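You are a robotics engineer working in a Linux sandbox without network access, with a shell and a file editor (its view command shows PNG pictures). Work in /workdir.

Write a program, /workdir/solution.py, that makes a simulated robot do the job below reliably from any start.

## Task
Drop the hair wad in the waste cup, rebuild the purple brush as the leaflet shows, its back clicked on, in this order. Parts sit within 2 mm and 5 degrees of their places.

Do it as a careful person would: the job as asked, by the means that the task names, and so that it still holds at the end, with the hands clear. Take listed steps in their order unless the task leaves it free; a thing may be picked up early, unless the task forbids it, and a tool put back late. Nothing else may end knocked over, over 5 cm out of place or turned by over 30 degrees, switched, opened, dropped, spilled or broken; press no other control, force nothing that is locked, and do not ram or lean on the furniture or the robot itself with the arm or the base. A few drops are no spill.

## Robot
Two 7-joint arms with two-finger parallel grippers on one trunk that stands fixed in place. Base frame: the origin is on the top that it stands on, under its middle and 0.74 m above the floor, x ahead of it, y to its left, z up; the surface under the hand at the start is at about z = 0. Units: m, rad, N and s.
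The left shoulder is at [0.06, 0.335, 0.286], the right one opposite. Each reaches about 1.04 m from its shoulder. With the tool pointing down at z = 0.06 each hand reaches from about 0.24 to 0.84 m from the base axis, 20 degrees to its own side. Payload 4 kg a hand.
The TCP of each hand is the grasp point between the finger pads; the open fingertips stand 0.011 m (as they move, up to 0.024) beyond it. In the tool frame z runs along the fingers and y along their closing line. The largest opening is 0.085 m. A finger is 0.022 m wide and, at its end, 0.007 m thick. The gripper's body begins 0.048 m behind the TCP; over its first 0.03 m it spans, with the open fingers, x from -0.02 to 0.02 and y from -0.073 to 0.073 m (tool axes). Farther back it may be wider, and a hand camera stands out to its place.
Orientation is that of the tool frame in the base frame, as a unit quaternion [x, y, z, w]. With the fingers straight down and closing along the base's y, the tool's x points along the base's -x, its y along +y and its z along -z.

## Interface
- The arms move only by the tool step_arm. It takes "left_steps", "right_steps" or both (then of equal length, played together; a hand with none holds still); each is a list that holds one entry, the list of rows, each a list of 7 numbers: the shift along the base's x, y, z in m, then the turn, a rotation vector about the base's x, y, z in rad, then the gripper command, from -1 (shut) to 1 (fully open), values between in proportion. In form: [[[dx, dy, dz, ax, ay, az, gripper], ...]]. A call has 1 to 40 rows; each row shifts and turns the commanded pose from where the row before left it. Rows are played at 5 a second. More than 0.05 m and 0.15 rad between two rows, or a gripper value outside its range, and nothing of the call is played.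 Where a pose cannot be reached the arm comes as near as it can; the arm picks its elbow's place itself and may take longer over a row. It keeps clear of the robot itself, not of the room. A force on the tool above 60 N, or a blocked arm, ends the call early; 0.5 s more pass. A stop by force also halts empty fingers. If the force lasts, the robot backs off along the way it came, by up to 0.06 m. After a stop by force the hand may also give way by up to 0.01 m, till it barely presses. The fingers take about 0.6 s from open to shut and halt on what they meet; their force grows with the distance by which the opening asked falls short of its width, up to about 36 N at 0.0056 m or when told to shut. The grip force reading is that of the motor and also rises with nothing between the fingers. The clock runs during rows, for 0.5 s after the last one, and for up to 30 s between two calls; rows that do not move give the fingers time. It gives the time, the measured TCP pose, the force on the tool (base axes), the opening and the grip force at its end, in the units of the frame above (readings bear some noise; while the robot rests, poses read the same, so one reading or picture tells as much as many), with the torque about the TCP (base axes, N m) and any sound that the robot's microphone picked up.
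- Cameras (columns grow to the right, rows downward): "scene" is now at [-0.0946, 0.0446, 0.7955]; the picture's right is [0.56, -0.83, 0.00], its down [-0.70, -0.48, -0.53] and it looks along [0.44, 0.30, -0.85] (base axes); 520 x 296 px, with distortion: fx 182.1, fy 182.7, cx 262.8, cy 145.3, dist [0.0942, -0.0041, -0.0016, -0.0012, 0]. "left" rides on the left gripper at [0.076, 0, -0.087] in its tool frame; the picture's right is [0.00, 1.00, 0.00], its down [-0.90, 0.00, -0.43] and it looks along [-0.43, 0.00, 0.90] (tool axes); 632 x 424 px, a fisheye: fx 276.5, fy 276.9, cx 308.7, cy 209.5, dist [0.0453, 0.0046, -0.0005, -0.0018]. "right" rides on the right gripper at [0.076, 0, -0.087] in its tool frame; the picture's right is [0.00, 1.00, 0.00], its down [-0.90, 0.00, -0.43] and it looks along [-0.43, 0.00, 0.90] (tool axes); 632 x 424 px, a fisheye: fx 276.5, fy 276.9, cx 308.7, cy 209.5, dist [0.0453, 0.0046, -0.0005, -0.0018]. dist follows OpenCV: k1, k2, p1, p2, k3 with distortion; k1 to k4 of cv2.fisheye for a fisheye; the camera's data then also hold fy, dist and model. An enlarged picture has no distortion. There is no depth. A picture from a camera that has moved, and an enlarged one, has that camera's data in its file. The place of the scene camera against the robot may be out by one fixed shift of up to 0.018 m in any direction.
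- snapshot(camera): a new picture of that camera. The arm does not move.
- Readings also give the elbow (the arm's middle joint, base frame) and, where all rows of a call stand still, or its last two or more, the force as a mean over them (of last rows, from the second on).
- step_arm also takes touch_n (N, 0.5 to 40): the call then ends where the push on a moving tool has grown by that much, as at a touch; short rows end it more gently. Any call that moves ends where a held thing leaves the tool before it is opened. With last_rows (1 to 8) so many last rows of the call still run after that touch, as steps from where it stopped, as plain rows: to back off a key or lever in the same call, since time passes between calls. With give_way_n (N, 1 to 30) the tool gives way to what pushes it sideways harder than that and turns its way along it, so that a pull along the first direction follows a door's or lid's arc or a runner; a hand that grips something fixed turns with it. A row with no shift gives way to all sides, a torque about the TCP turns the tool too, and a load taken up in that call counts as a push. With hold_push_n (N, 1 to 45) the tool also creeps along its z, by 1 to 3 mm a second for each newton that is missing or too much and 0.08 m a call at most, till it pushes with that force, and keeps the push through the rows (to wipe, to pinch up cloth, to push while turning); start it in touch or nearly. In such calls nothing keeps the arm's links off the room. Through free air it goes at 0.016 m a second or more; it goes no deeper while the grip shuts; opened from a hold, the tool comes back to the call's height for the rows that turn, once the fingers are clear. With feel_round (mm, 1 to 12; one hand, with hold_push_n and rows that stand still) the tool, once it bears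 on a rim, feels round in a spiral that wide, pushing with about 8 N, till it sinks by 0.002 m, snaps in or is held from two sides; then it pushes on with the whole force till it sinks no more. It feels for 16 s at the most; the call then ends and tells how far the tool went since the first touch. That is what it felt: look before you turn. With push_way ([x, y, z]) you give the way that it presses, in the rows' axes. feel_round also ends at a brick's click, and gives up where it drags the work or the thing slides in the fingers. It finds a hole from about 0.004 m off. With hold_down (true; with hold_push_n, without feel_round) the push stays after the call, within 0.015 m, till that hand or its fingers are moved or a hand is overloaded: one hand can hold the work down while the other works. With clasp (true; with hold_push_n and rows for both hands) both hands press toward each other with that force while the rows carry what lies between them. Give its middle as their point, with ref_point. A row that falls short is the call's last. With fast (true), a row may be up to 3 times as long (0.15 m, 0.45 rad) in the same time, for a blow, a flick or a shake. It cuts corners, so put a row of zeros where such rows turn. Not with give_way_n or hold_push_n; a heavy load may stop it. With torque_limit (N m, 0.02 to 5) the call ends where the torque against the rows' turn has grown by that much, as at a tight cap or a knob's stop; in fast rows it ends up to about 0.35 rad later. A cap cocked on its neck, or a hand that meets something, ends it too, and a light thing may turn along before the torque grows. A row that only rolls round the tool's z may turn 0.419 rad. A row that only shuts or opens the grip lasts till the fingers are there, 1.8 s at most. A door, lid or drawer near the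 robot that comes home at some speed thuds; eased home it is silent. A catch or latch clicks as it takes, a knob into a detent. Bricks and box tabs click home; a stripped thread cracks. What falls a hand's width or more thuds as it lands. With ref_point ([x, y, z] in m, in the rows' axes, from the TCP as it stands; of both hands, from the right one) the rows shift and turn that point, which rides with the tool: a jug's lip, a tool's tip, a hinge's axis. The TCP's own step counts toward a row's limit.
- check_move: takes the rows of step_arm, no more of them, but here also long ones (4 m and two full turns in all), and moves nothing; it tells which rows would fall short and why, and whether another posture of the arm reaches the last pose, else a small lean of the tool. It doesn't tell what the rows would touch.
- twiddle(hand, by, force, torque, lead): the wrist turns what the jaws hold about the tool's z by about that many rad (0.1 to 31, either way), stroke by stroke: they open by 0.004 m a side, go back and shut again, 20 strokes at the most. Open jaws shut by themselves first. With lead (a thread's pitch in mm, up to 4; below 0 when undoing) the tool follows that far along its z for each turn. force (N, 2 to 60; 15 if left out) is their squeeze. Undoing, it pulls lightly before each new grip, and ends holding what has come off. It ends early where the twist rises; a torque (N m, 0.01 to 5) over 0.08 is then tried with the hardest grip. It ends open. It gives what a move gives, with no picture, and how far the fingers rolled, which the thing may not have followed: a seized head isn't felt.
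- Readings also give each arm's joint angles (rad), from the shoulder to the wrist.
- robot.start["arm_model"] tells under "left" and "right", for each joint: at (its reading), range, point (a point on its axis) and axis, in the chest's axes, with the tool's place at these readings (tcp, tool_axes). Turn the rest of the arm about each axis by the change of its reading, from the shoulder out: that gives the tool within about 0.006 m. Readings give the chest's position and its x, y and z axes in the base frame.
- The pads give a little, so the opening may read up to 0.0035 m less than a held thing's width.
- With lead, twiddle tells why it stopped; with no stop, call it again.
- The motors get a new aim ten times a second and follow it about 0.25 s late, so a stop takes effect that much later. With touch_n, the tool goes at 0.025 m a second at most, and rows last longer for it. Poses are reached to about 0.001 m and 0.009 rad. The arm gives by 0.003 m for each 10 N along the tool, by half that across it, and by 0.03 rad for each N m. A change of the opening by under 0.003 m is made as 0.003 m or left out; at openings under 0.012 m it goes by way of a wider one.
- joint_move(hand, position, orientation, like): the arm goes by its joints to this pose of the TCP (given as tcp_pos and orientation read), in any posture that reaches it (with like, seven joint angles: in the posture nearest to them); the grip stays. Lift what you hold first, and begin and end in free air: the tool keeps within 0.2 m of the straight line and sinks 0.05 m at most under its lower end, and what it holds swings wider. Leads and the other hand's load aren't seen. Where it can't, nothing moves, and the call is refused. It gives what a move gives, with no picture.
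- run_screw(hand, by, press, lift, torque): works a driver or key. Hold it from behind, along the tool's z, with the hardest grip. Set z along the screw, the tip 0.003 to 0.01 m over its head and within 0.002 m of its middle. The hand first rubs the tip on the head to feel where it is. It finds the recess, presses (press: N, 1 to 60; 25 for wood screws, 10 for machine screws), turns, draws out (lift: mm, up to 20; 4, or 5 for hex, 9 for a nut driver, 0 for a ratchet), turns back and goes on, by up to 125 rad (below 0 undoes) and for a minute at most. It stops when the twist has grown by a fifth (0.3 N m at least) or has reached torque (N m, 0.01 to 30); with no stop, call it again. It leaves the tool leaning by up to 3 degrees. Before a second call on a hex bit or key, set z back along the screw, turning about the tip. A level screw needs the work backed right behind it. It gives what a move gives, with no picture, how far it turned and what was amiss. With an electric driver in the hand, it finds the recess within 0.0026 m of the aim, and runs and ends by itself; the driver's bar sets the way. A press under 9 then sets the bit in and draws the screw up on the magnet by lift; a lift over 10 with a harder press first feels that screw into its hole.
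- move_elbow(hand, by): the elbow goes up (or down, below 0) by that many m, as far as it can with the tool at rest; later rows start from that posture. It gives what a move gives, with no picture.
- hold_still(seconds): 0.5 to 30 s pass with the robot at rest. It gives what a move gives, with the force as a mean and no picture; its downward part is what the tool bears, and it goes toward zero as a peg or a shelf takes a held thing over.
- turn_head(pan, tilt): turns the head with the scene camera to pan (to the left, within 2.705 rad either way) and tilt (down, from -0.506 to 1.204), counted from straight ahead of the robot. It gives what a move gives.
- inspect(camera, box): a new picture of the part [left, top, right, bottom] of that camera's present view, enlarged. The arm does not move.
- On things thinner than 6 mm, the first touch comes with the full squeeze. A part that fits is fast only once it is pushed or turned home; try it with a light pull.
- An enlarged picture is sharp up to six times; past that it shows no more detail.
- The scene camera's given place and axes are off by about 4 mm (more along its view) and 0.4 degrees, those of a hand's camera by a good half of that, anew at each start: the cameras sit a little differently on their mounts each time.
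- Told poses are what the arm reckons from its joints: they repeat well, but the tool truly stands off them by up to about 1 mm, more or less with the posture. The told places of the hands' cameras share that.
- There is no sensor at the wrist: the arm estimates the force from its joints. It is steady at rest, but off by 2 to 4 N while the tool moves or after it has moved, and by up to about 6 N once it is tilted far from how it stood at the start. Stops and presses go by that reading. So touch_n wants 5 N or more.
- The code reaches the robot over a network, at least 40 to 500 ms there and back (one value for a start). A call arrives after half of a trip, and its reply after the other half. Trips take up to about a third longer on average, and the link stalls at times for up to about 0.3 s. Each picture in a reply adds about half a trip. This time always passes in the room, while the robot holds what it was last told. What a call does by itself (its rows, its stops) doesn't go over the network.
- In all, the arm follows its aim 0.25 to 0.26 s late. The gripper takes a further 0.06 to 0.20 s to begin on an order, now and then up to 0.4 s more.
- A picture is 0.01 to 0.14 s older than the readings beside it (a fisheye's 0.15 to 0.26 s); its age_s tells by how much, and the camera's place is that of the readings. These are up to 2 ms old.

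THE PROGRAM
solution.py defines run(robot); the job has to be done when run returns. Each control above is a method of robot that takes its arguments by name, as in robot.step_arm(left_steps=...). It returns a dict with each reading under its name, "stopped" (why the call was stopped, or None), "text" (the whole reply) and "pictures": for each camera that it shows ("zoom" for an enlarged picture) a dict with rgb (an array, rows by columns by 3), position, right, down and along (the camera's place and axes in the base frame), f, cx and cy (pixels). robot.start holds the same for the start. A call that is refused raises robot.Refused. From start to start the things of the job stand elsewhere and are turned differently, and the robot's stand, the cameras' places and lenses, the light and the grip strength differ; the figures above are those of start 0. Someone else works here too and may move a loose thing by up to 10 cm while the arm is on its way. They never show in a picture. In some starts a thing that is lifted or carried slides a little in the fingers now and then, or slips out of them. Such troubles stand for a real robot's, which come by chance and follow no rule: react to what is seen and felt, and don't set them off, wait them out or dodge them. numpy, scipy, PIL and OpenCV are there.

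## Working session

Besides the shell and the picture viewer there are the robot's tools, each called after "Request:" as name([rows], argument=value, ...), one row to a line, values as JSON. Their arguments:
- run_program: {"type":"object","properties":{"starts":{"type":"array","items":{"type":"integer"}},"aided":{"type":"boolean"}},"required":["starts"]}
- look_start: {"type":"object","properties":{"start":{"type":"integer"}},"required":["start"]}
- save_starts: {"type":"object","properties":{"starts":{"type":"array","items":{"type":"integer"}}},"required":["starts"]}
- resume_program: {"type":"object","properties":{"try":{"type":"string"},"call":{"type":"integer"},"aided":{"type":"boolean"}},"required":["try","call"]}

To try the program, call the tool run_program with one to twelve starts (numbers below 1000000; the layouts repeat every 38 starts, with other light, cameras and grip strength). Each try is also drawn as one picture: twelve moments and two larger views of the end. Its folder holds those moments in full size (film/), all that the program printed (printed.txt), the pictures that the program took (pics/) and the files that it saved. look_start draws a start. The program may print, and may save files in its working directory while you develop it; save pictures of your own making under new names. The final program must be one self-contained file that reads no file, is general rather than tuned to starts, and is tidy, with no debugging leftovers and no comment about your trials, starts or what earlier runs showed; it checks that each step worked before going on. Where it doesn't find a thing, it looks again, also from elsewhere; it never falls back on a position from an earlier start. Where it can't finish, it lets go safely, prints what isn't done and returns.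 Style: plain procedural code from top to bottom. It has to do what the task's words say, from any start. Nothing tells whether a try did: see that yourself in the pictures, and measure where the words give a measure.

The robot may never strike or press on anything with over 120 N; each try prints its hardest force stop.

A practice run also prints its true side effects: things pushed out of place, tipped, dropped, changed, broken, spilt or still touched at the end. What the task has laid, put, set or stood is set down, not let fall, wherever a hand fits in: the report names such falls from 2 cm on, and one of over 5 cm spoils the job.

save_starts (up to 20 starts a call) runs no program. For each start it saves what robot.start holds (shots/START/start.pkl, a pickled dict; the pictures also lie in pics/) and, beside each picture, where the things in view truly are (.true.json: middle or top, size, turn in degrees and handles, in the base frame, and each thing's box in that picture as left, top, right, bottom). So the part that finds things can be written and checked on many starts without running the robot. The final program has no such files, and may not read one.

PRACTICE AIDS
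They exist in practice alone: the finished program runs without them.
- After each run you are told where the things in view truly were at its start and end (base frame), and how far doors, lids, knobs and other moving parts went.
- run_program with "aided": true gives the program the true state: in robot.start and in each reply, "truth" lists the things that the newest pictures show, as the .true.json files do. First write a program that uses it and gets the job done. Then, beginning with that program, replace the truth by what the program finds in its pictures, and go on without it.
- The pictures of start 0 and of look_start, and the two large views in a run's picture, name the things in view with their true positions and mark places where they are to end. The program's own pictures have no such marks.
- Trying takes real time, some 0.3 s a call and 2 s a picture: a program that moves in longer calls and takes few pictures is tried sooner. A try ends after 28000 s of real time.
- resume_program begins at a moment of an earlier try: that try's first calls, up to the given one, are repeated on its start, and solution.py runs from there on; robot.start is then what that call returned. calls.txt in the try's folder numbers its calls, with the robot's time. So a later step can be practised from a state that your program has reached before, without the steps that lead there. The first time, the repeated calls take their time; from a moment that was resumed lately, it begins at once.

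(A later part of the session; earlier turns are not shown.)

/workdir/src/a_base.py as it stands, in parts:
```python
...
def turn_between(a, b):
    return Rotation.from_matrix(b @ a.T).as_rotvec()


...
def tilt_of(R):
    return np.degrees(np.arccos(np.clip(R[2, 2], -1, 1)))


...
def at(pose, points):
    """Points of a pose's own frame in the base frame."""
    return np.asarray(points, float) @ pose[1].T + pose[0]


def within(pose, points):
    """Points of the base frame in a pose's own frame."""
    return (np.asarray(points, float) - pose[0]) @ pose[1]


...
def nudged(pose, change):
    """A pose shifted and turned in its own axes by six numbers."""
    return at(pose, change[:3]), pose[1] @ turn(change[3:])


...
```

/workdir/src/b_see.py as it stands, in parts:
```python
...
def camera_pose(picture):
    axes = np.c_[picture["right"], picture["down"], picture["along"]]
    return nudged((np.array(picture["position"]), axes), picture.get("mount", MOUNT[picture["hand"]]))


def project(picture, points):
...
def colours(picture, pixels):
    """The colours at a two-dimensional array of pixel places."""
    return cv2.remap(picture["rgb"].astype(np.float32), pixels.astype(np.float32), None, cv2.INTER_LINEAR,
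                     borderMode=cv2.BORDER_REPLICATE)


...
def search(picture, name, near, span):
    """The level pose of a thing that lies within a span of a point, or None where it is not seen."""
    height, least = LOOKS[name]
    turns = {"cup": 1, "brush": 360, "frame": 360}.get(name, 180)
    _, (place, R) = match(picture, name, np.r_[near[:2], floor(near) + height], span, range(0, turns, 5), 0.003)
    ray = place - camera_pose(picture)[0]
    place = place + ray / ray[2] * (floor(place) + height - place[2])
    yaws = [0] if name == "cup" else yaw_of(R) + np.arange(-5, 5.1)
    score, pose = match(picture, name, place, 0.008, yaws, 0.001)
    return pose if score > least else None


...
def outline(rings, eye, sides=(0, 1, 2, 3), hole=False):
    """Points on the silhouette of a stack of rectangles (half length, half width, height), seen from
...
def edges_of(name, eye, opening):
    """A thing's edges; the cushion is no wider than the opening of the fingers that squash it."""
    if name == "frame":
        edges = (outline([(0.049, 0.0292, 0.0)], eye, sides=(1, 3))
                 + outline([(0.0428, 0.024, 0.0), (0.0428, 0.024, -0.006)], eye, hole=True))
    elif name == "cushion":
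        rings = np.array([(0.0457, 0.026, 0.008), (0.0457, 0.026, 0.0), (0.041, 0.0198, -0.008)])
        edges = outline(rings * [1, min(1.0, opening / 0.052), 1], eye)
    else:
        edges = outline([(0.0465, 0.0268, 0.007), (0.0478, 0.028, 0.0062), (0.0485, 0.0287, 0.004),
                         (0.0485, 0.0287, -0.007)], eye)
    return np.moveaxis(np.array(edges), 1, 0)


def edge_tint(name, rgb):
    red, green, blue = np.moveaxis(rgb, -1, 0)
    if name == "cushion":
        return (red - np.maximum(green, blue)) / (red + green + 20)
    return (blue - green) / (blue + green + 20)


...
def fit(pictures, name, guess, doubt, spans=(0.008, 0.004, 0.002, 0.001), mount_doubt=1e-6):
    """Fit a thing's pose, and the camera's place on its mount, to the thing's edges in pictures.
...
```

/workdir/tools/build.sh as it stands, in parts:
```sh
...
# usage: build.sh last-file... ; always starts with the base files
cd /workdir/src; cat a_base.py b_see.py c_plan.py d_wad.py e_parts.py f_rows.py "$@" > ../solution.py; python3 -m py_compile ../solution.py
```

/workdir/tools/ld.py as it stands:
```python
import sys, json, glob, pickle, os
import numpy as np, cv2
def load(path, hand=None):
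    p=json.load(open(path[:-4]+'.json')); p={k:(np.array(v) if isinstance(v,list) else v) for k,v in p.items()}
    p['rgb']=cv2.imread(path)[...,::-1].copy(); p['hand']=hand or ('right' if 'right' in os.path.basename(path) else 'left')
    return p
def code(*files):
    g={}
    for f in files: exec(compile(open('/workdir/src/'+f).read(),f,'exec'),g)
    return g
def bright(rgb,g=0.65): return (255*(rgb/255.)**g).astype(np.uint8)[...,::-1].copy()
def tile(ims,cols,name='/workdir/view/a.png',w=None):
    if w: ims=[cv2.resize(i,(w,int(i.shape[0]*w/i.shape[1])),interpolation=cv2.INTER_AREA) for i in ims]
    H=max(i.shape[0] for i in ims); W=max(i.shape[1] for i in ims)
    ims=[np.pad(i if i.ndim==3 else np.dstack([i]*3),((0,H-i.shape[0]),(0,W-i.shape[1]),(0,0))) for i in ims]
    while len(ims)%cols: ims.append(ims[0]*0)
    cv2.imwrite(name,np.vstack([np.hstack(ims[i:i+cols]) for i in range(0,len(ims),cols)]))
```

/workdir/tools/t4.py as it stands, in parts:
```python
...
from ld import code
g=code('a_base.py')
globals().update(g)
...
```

View /workdir/view/a.png

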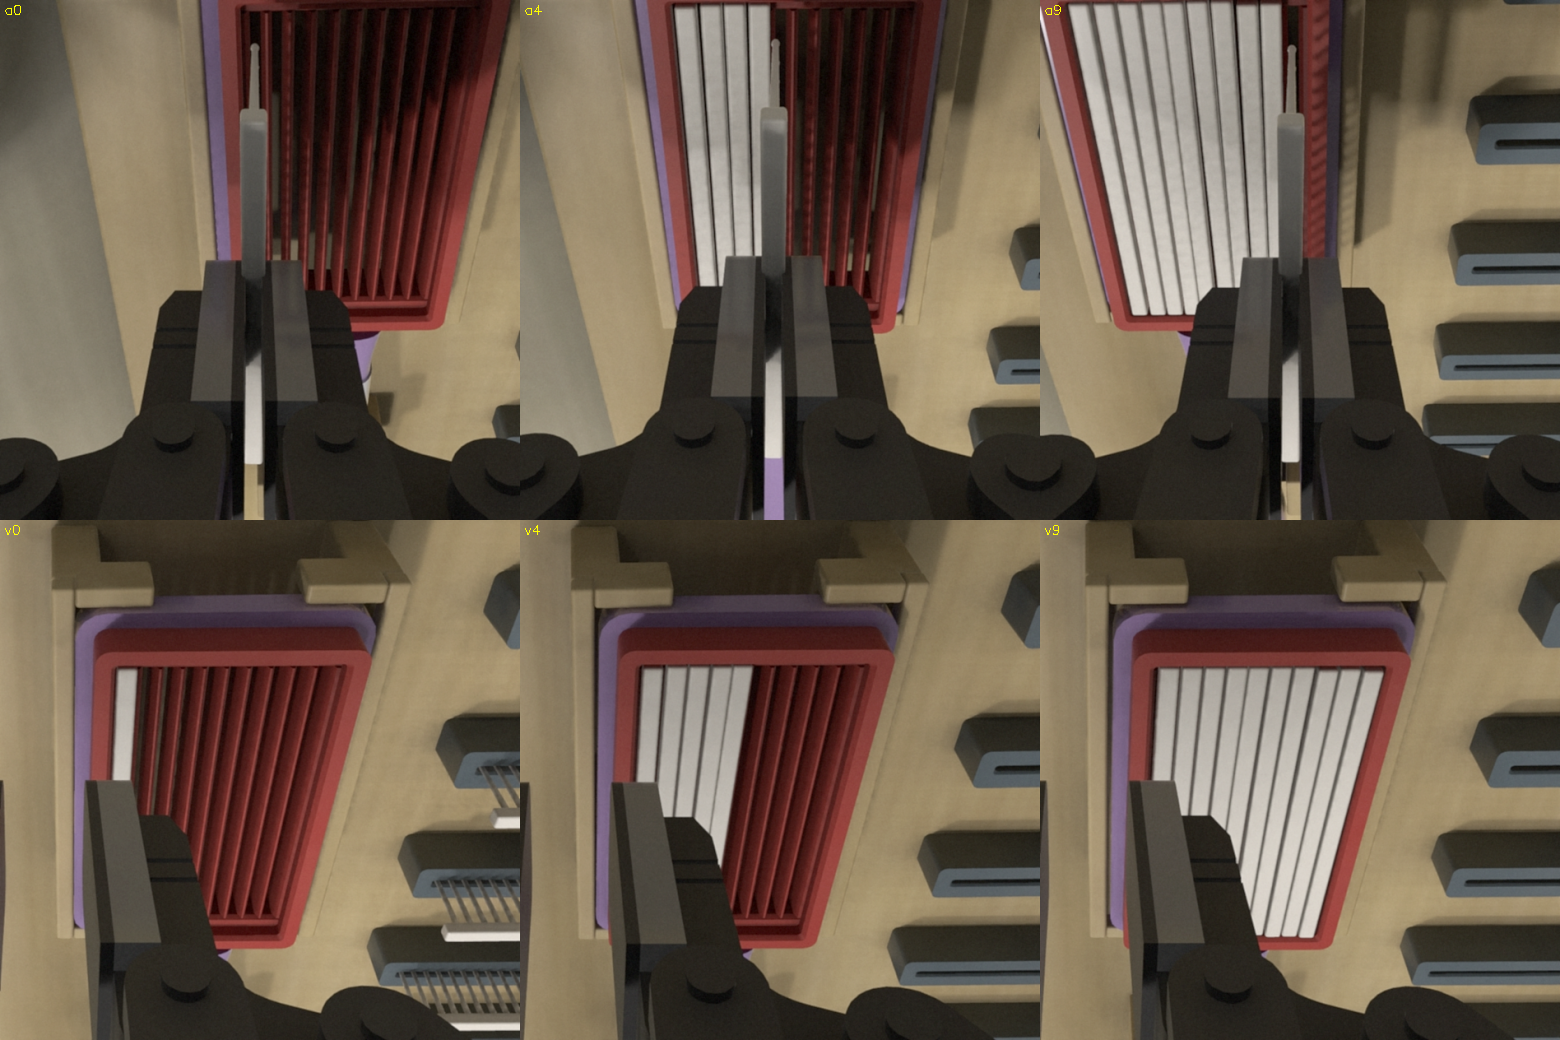

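```bash
cd /workdir; python3 - <<'E'
import re
p='src/b_see.py'; s=open(p).read()
s=s.replace('''        edges = outline(rings * [1, min(1.0, opening / 0.052), 1], eye)
    else:
''','''        edges = outline(rings * [1, min(1.0, opening / 0.052), 1], eye)
    elif name == "row":
        edges = [[[x, y * side, z], [0, 1, 0], out] for side in (-1, 1) * 8 for x, y, z, out in [
            (0.041, 0.0012, -0.003, [1, 0, 0]),                     # the spine's near end
            (0.0375, 0.0001, -0.0308, [1, 0, 0]),                   # the tip of the nearest pin
            (-0.041, 0.0004, 0.0, [-1, 0, 0])]]                     # the far end, between the fingers
    else:
''')
s=s.replace('''    return (blue - green) / (blue + green + 20)
''','''    if name == "row":
        return rgb.min(-1) / (rgb.max(-1) + 20)
    return (blue - green) / (blue + green + 20)
''')
open(p,'w').write(s)
E
grep -A1 inhand runs/018_start1/log.txt | grep inhand
cat > tools/t5.py <<'E'
import sys; sys.path.insert(0,'tools')
from ld import *
g=code('a_base.py','b_see.py','c_plan.py'); globals().update(g)
S,M=pickle.load(open('runs/018_start1/state.pkl','rb')); g['MOUNT'].update(M); print(M)
ims=[]
for i in range(10):
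    p=pickle.load(open(f'runs/018_start1/a{i}.pkl','rb')); tool=p['tool']; held=p['held']
    guess=(at(tool,held[0]),tool[1]@held[1])
    out=[]
    for ch in ([0]*6,[.004,0,.003,0,.08,0],[-.005,0,-.004,0,-.08,0]):
        pose,_,share=fit([p],'row',nudged(guess,np.array(ch,float)),[.005,1e-5,.005,1e-5,.1,1e-5],(.012,.006,.003,.0015,.001))
        d=within(guess,pose[0]); out.append('%s pitch %.1f sh %.2f'%(np.round(d[[0,2]]*1000,1),np.degrees(turn_between(guess[1],pose[1])@guess[1][:,1]),share))
        if not any(ch): P=pose
    print(i,np.round(at(P,[0,0,-.0155])*1000,1),'%.1f'%tilt_of(P[1]),*out)
    im=bright(p['rgb'],.8)
    for u,v in project(p,at(P,edges_of('row',None,0)[0])): cv2.circle(im,(int(u),int(v)),1,(0,255,0),-1)
    ims.append(im[:,260:380])
tile(ims,10)
E
python3 tools/t5.py
```

```text
  inhand [274.9 421.4  72.1] ([0.275, 0.422, 0.072], 89.0, 1)
  inhand [279.7 420.1  71.9] ([0.28, 0.421, 0.072], 89.0, 2)
  inhand [283.3 420.9  72. ] ([0.284, 0.422, 0.073], 88.0, 1)
  inhand [287.6 419.5  71.6] ([0.288, 0.42, 0.072], 89.0, 3)
  inhand [290.4 420.6  70.3] ([0.291, 0.422, 0.071], 89.0, 1)
  inhand [295.1 420.2  70.9] ([0.296, 0.421, 0.071], 89.0, 1)
  inhand [299.3 420.4  72.2] ([0.3, 0.423, 0.073], 89.0, 3)
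  inhand [304.8 419.4  71.6] ([0.305, 0.419, 0.072], 89.0, 2)
  inhand [308.  419.9  71.5] ([0.308, 0.419, 0.072], 89.0, 1)
  inhand [311.9 420.4  72. ] ([0.312, 0.42, 0.072], 89.0, 1)
{'left': array([ 0.00115805, -0.00163751,  0.00105215, -0.00603308, -0.01692691,
        0.01917144]), 'right': array([0., 0., 0., 0., 0., 0.])}
0 [274.9 421.1  70.5] 1.9 [ 0.  -1.6] pitch 1.1 sh 1.00 [ 0.1 -1.5] pitch 1.0 sh 1.00 [-0.1 -1.8] pitch 1.1 sh 1.00
1 [279.7 418.9  69.9] 1.5 [-1.  -1.9] pitch 0.9 sh 1.00 [-0.9 -1.8] pitch 0.9 sh 1.00 [-1.1 -2.1] pitch 1.0 sh 1.00
2 [283.2 420.3  70.5] 1.5 [-0.4 -1.5] pitch 0.6 sh 1.00 [-0.3 -1.3] pitch 0.6 sh 1.00 [-0.5 -1.7] pitch 0.7 sh 1.00
3 [287.4 413.5  65.5] 3.4 [-5.2 -6.2] pitch 2.8 sh 0.83 [-3.4 -3.1] pitch 3.5 sh 0.67 [-5.5 -6.6] pitch 3.0 sh 0.83
4 [290.4 421.3  69.4] 0.6 [ 0.8 -0.8] pitch 0.3 sh 0.67 [ 0.9 -0.7] pitch 0.3 sh 0.67 [ 0.7 -1. ] pitch 0.3 sh 0.67
5 [295.1 419.7  69.8] 0.8 [-0.3 -1.1] pitch 0.7 sh 1.00 [-0.2 -0.9] pitch 0.6 sh 1.00 [-0.4 -1.3] pitch 0.7 sh 1.00
6 [299.3 421.1  71.7] 0.0 [ 0.6 -0.5] pitch -0.4 sh 0.67 [ 1.9 -7.3] pitch 11.3 sh 0.33 [-3.  -3.1] pitch 0.1 sh 0.83
7 [304.8 418.2  70.1] 0.9 [-1.1 -1.5] pitch 0.3 sh 1.00 [-1.  -1.4] pitch 0.3 sh 1.00 [-1.3 -1.8] pitch 0.4 sh 1.00
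8 [308.  418.8  71.2] 0.4 [-1.4 -0.3] pitch -0.9 sh 0.67 [ 1.6 -6.9] pitch 11.7 sh 0.33 [-1.9 -1.6] pitch 0.3 sh 0.83
9 [311.9 418.7  70.9] 0.9 [-1.5 -1.1] pitch 0.6 sh 0.83 [-1.5 -1. ] pitch 0.6 sh 0.83 [-1.7 -1.3] pitch 0.7 sh 0.83
```

View /workdir/view/a.png

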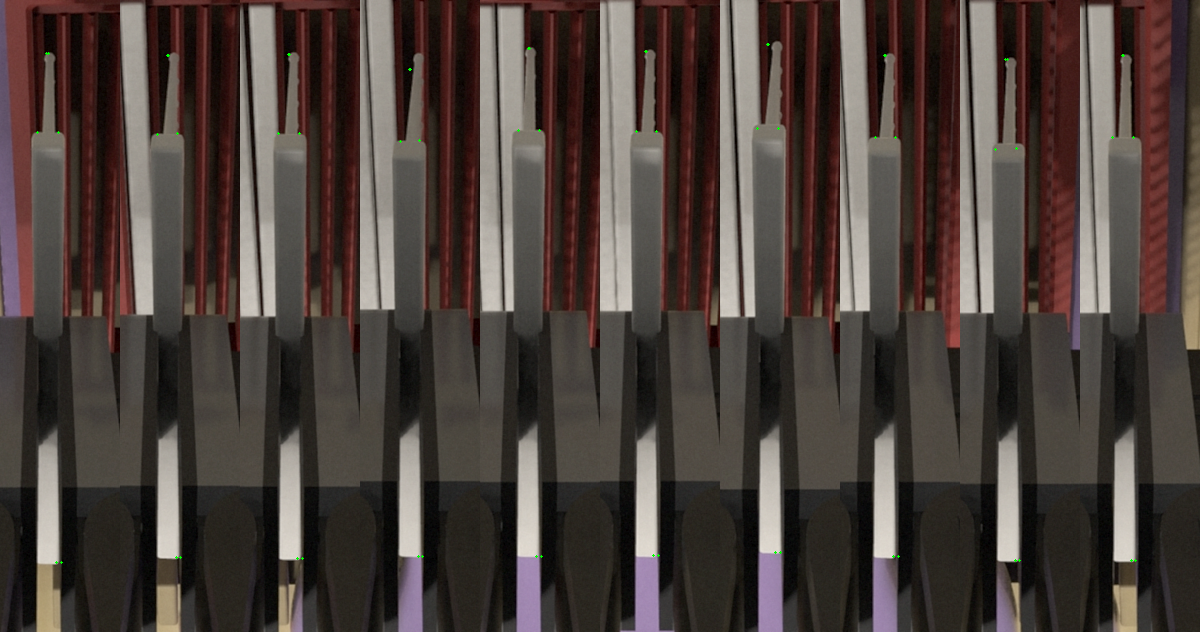

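```bash
cd /workdir; python3 - <<'E'
p='src/b_see.py'; s=open(p).read()
a=s.index('    elif name == "row":\n        edges'); b=s.index('    else:\n        edges = outline([(0.0465')
s=s[:a]+s[b:]
s=s.replace('''    if name == "row":
        return rgb.min(-1) / (rgb.max(-1) + 20)
''','')
s=s.replace('''    ray = place - camera_pose(picture)[0]
''','''    if np.abs(place - near)[:2].max() > span - 0.004:
        return None
    ray = place - camera_pose(picture)[0]
''')
s=s.rstrip('\n')+'''


def greyness(rgb):
    return rgb.min(-1) / (rgb.max(-1) + 20)


def bar_end(picture, point, width, way):
    """The pixel, near a point, where a grey bar of this width ends, going up (-1) or down (1) the picture."""
    step = 0.0001
    along, across = np.mgrid[-150:151, -50:51] * step
    scale = picture["f"] / within(camera_pose(picture), point)[2]
    pixels = project(picture, point) + scale * np.stack([across, way * along], -1)
    x, y = along[120:-120, 22:-22], across[120:-120, 22:-22]
    inner = (x < 0) & (np.abs(y) < width / 2)
    outer = (np.abs(y) < width / 2 + 0.0008) & ~inner & ((x > 0) | (np.abs(y) > width / 2 + 0.0002))
    kernel = inner / inner.sum() - outer / outer.sum()
    scores = cv2.matchTemplate(greyness(colours(picture, pixels)), kernel.astype(np.float32), cv2.TM_CCORR)
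    i, j = np.unravel_index(np.argmax(scores), scores.shape)
    return pixels[i + 30, j + 28], scores[i, j]


def fit_ends(picture, guess):
    """The pose of a row in the fingers, from its nearest pin's tip and the two ends of its spine."""
    points = np.array([[0.0375, 0.0, -0.0308], [0.041, 0.0, -0.003], [-0.041, 0.0, 0.0]])
    found, scores = zip(*[bar_end(picture, point, width, way)
                          for point, width, way in zip(at(guess, points), (0.0012, 0.0036, 0.0036), (-1, -1, 1))])
    doubts = np.array([0.003, 0.0005, 0.003, 0.05, 0.06, 0.005])
    blur = 0.001 * picture["f"]
    change = least_squares(lambda change: np.r_[
        (project(picture, at(nudged(guess, change), points)) - found).ravel() / blur, change / doubts],
        np.zeros(6), x_scale=doubts).x
    return nudged(guess, change), scores, found


'''
open(p,'w').write(s)
E
cat > tools/t5.py <<'E'
import sys; sys.path.insert(0,'tools')
from ld import *
g=code('a_base.py','b_see.py','c_plan.py'); globals().update(g)
S,M=pickle.load(open('runs/018_start1/state.pkl','rb')); g['MOUNT'].update(M)
ims=[]
for i in range(10):
    p=pickle.load(open(f'runs/018_start1/a{i}.pkl','rb')); tool=p['tool']; held=p['held']
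    guess=(at(tool,held[0]),tool[1]@held[1])
    out=[]
    for ch in ([0]*6,[.004,0,.003,0,.08,0],[-.005,0,-.004,0,-.08,0]):
        pose,sc,found=fit_ends(p,nudged(guess,np.array(ch,float)))
        d=within(guess,pose[0]); out.append('%s %s'%(np.round(d*1000,1),np.round(np.degrees(turn_between(guess[1],pose[1])@guess[1]),1)))
        if not any(ch): P=pose; F=found; SC=sc
    print(i,np.round(at(P,[0,0,-.0155])*1000,1),'%.1f'%tilt_of(P[1]),np.round(SC,2),*out)
    im=bright(p['rgb'],.8)
    for u,v in F: cv2.circle(im,(int(u),int(v)),2,(0,255,0),-1)
    ims.append(im[:,260:380])
tile(ims,10)
E
python3 tools/t5.py
```

```text
0 [274.2 421.5  70.9] 2.0 [0.54 0.38 0.43] [ 0.4  0.8 -1.1] [-0.7  1.  -1. ] [ 0.5  0.8 -1. ] [-0.8  0.8 -0.9] [ 0.4  0.8 -1.1] [-0.7  1.1 -1. ]
1 [279.4 419.6  70.7] 1.8 [0.47 0.28 0.47] [-0.3  0.7 -1.2] [-1.2  0.8 -1.2] [-0.4  0.6 -1.1] [-0.9  0.7 -1.3] [-0.4  0.9 -1.2] [-1.6  0.6 -1.2]
2 [282.9 421.   71.4] 1.5 [0.51 0.23 0.47] [ 0.2  0.1 -0.6] [ 0.8  0.5 -1.7] [  9.2   2.  -12.9] [-4.2 32.9  2. ] [ 0.2  0.7 -0.7] [-0.8  0.4 -1.2]
3 [287.5 418.9  70.3] 1.1 [0.49 0.2  0.32] [-0.6  0.3 -1.3] [-1.  -0.3 -1.6] [-0.5  0.3 -1.1] [-0.8 -0.3 -1.6] [-0.6  0.4 -1.3] [-0.9 -0.2 -1.8]
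4 [289.  428.4  70.2] 8.0 [0.43 0.22 0.32] [ 9.9  1.4 -0.1] [ 0.5  7.7 -0.4] [11.8  1.9 -4.4] [-0.9 16.8  0.5] [11.3  0.6 11.1] [ 2.5 -7.  -1.2]
5 [294.6 420.2  70.3] 1.2 [0.47 0.25 0.32] [ 0.   0.7 -0.6] [-1.   0.5 -1.1] [ 0.2  0.7 -0.4] [-1.   0.5 -1. ] [ 0.   0.8 -0.6] [-0.8  0.6 -1.2]
6 [299.3 421.7  72.1] 1.8 [0.5 0.2 0.3] [ 1.2  0.5 -0.1] [-1.7 -0.2 -1. ] [ 1.3  0.5 -0. ] [-2.  -0.2 -0.9] [1.3 0.6 0. ] [-1.8 -0.3 -1.2]
7 [304.2 418.8  70.8] 1.5 [0.49 0.24 0.3 ] [-0.6  1.  -0.9] [-1.4  0.2 -1.1] [-0.5  1.  -0.7] [-1.6  0.2 -1. ] [-0.6  1.  -0.9] [-1.5  0.3 -1.2]
8 [307.6 418.9  71. ] 1.4 [0.54 0.21 0.46] [-1.1  0.7 -0.5] [-1.1 -0.  -1. ] [  9.5   2.  -13.3] [-4.1 36.3  2.1] [-1.2  0.7 -0.7] [-1.   0.1 -1.2]
9 [311.5 419.2  71.5] 0.6 [0.53 0.2  0.48] [-1.   0.5 -0.5] [-0.2  0.4 -1.1] [  8.6   1.9 -12.8] [-3.8 34.3  2. ] [-1.1  0.6 -0.5] [-0.1  0.4 -1.4]
```

```bash
cd /workdir; python3 - <<'E'
p='src/b_see.py'; s=open(p).read()
a=s.index('def bar_end('); b=s.index('def fit_ends')
s=s[:a]+'''def bar_end(picture, point, inner, outer, way):
    """The pixel, near a point, where a grey bar ends between these distances from its middle line,
    going up (-1) or down (1) the picture; and how clear that end is."""
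    along, across = np.mgrid[-150:151, -50:51] * 0.0001
    scale = picture["f"] / within(camera_pose(picture), point)[2]
    pixels = project(picture, point) + scale * np.stack([across, way * along], -1)
    x, y = along[120:-120, 22:-22], np.abs(across[120:-120, 22:-22])
    strip, flanks = (y >= inner) & (y < outer), (y > outer + 0.0002) & (y < outer + 0.0008) & (x < 0)
    grey = greyness(colours(picture, pixels))
    before, beyond, beside = [cv2.matchTemplate(grey, (area / area.sum()).astype(np.float32), cv2.TM_CCORR)
                              for area in (strip & (x < 0), strip & (x > 0), flanks)]
    scores = before - beyond if outer > 0.001 else before - np.maximum(beyond, beside)
    i, j = np.unravel_index(np.argmax(scores), scores.shape)
    return pixels[i + 30, j + 28], scores[i, j]


'''+s[b:]
s=s.replace('''bar_end(picture, point, width, way)
                          for point, width, way in zip(at(guess, points), (0.0012, 0.0036, 0.0036), (-1, -1, 1))])''','''bar_end(picture, point, *bar) for point, bar in zip(
        at(guess, points), [(0.0, 0.0006, -1), (0.0009, 0.0018, -1), (0.0, 0.0018, 1)])])''')
open(p,'w').write(s)
E
python3 tools/t5.py
```

```text
0 [274.3 420.6  70.1] 2.5 [0.5  0.54 0.32] [-0.3  0.8 -2. ] [-0.7  1.6 -0.9] [-0.3  0.9 -1.9] [-0.8  1.6 -1. ] [-0.5  0.8 -2.2] [-0.6  1.8 -0.9]
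1 [279.4 419.9  71. ] 1.6 [0.46 0.43 0.41] [-0.1  0.7 -0.8] [-1.4  0.5 -1. ] [-0.2  0.7 -0.9] [-1.2  0.6 -1.1] [-0.5  0.7 -1.2] [-1.3  0.8 -1.1]
2 [282.7 420.5  70.9] 1.8 [0.51 0.42 0.4 ] [-0.2  0.7 -1.1] [-0.8  0.8 -1.2] [-0.2  0.7 -1. ] [-0.7  0.8 -1.2] [ 0.2  0.7 -0.7] [-1.   0.6 -1.2]
3 [287.3 419.2  70.7] 2.0 [0.47 0.37 0.2 ] [-0.3  0.8 -0.9] [-1.9 -0.4 -1.3] [-0.4  0.7 -0.9] [-1.7 -0.5 -1.3] [-0.4  0.8 -1. ] [-2.  -0.4 -1.4]
4 [289.7 419.4  67.7] 3.6 [0.3  0.28 0.18] [-0.7 -0.3 -2.6] [ 3.1  1.6 -2.6] [11.6  2.  -5. ] [-1.1 17.7  0.5] [-0.9 -0.3 -2.8] [ 2.9  1.8 -2.6]
5 [294.6 420.5  70.7] 0.9 [0.46 0.43 0.18] [ 0.3  0.7 -0.2] [-0.8  0.4 -1.1] [ 0.4  0.8 -0.1] [-1.   0.4 -1.1] [ 0.2  0.7 -0.4] [-0.9  0.4 -1.1]
6 [299.3 421.8  72.2] 1.4 [0.5  0.33 0.18] [1.4 0.4 0. ] [-1.4 -0.2 -1.2] [1.5 0.3 0.2] [-1.4 -0.2 -1.2] [1.5 0.4 0.1] [-1.5 -0.1 -1.1]
7 [304.2 418.5  70.6] 1.7 [0.5  0.46 0.17] [-0.8  1.  -1.1] [-1.4  0.5 -1.1] [-0.5  0.9 -0.7] [-1.4  0.2 -1.1] [-0.8  0.9 -1.1] [-1.3  0.4 -1.1]
8 [307.7 418.4  70.6] 1.2 [0.52 0.36 0.42] [-1.4  0.5 -1. ] [-0.8  0.3 -1.1] [-1.6  0.5 -1.1] [-0.6  0.3 -1.1] [-1.7  0.5 -1.3] [-0.7  0.5 -1. ]
9 [311.4 419.4  71.7] 0.8 [0.51 0.33 0.46] [-0.8  0.6 -0.3] [-0.4  0.4 -1.1] [  8.6   2.  -12.8] [-3.9 34.3  2. ] [-0.9  0.6 -0.3] [-0.5  0.3 -1.1]
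```

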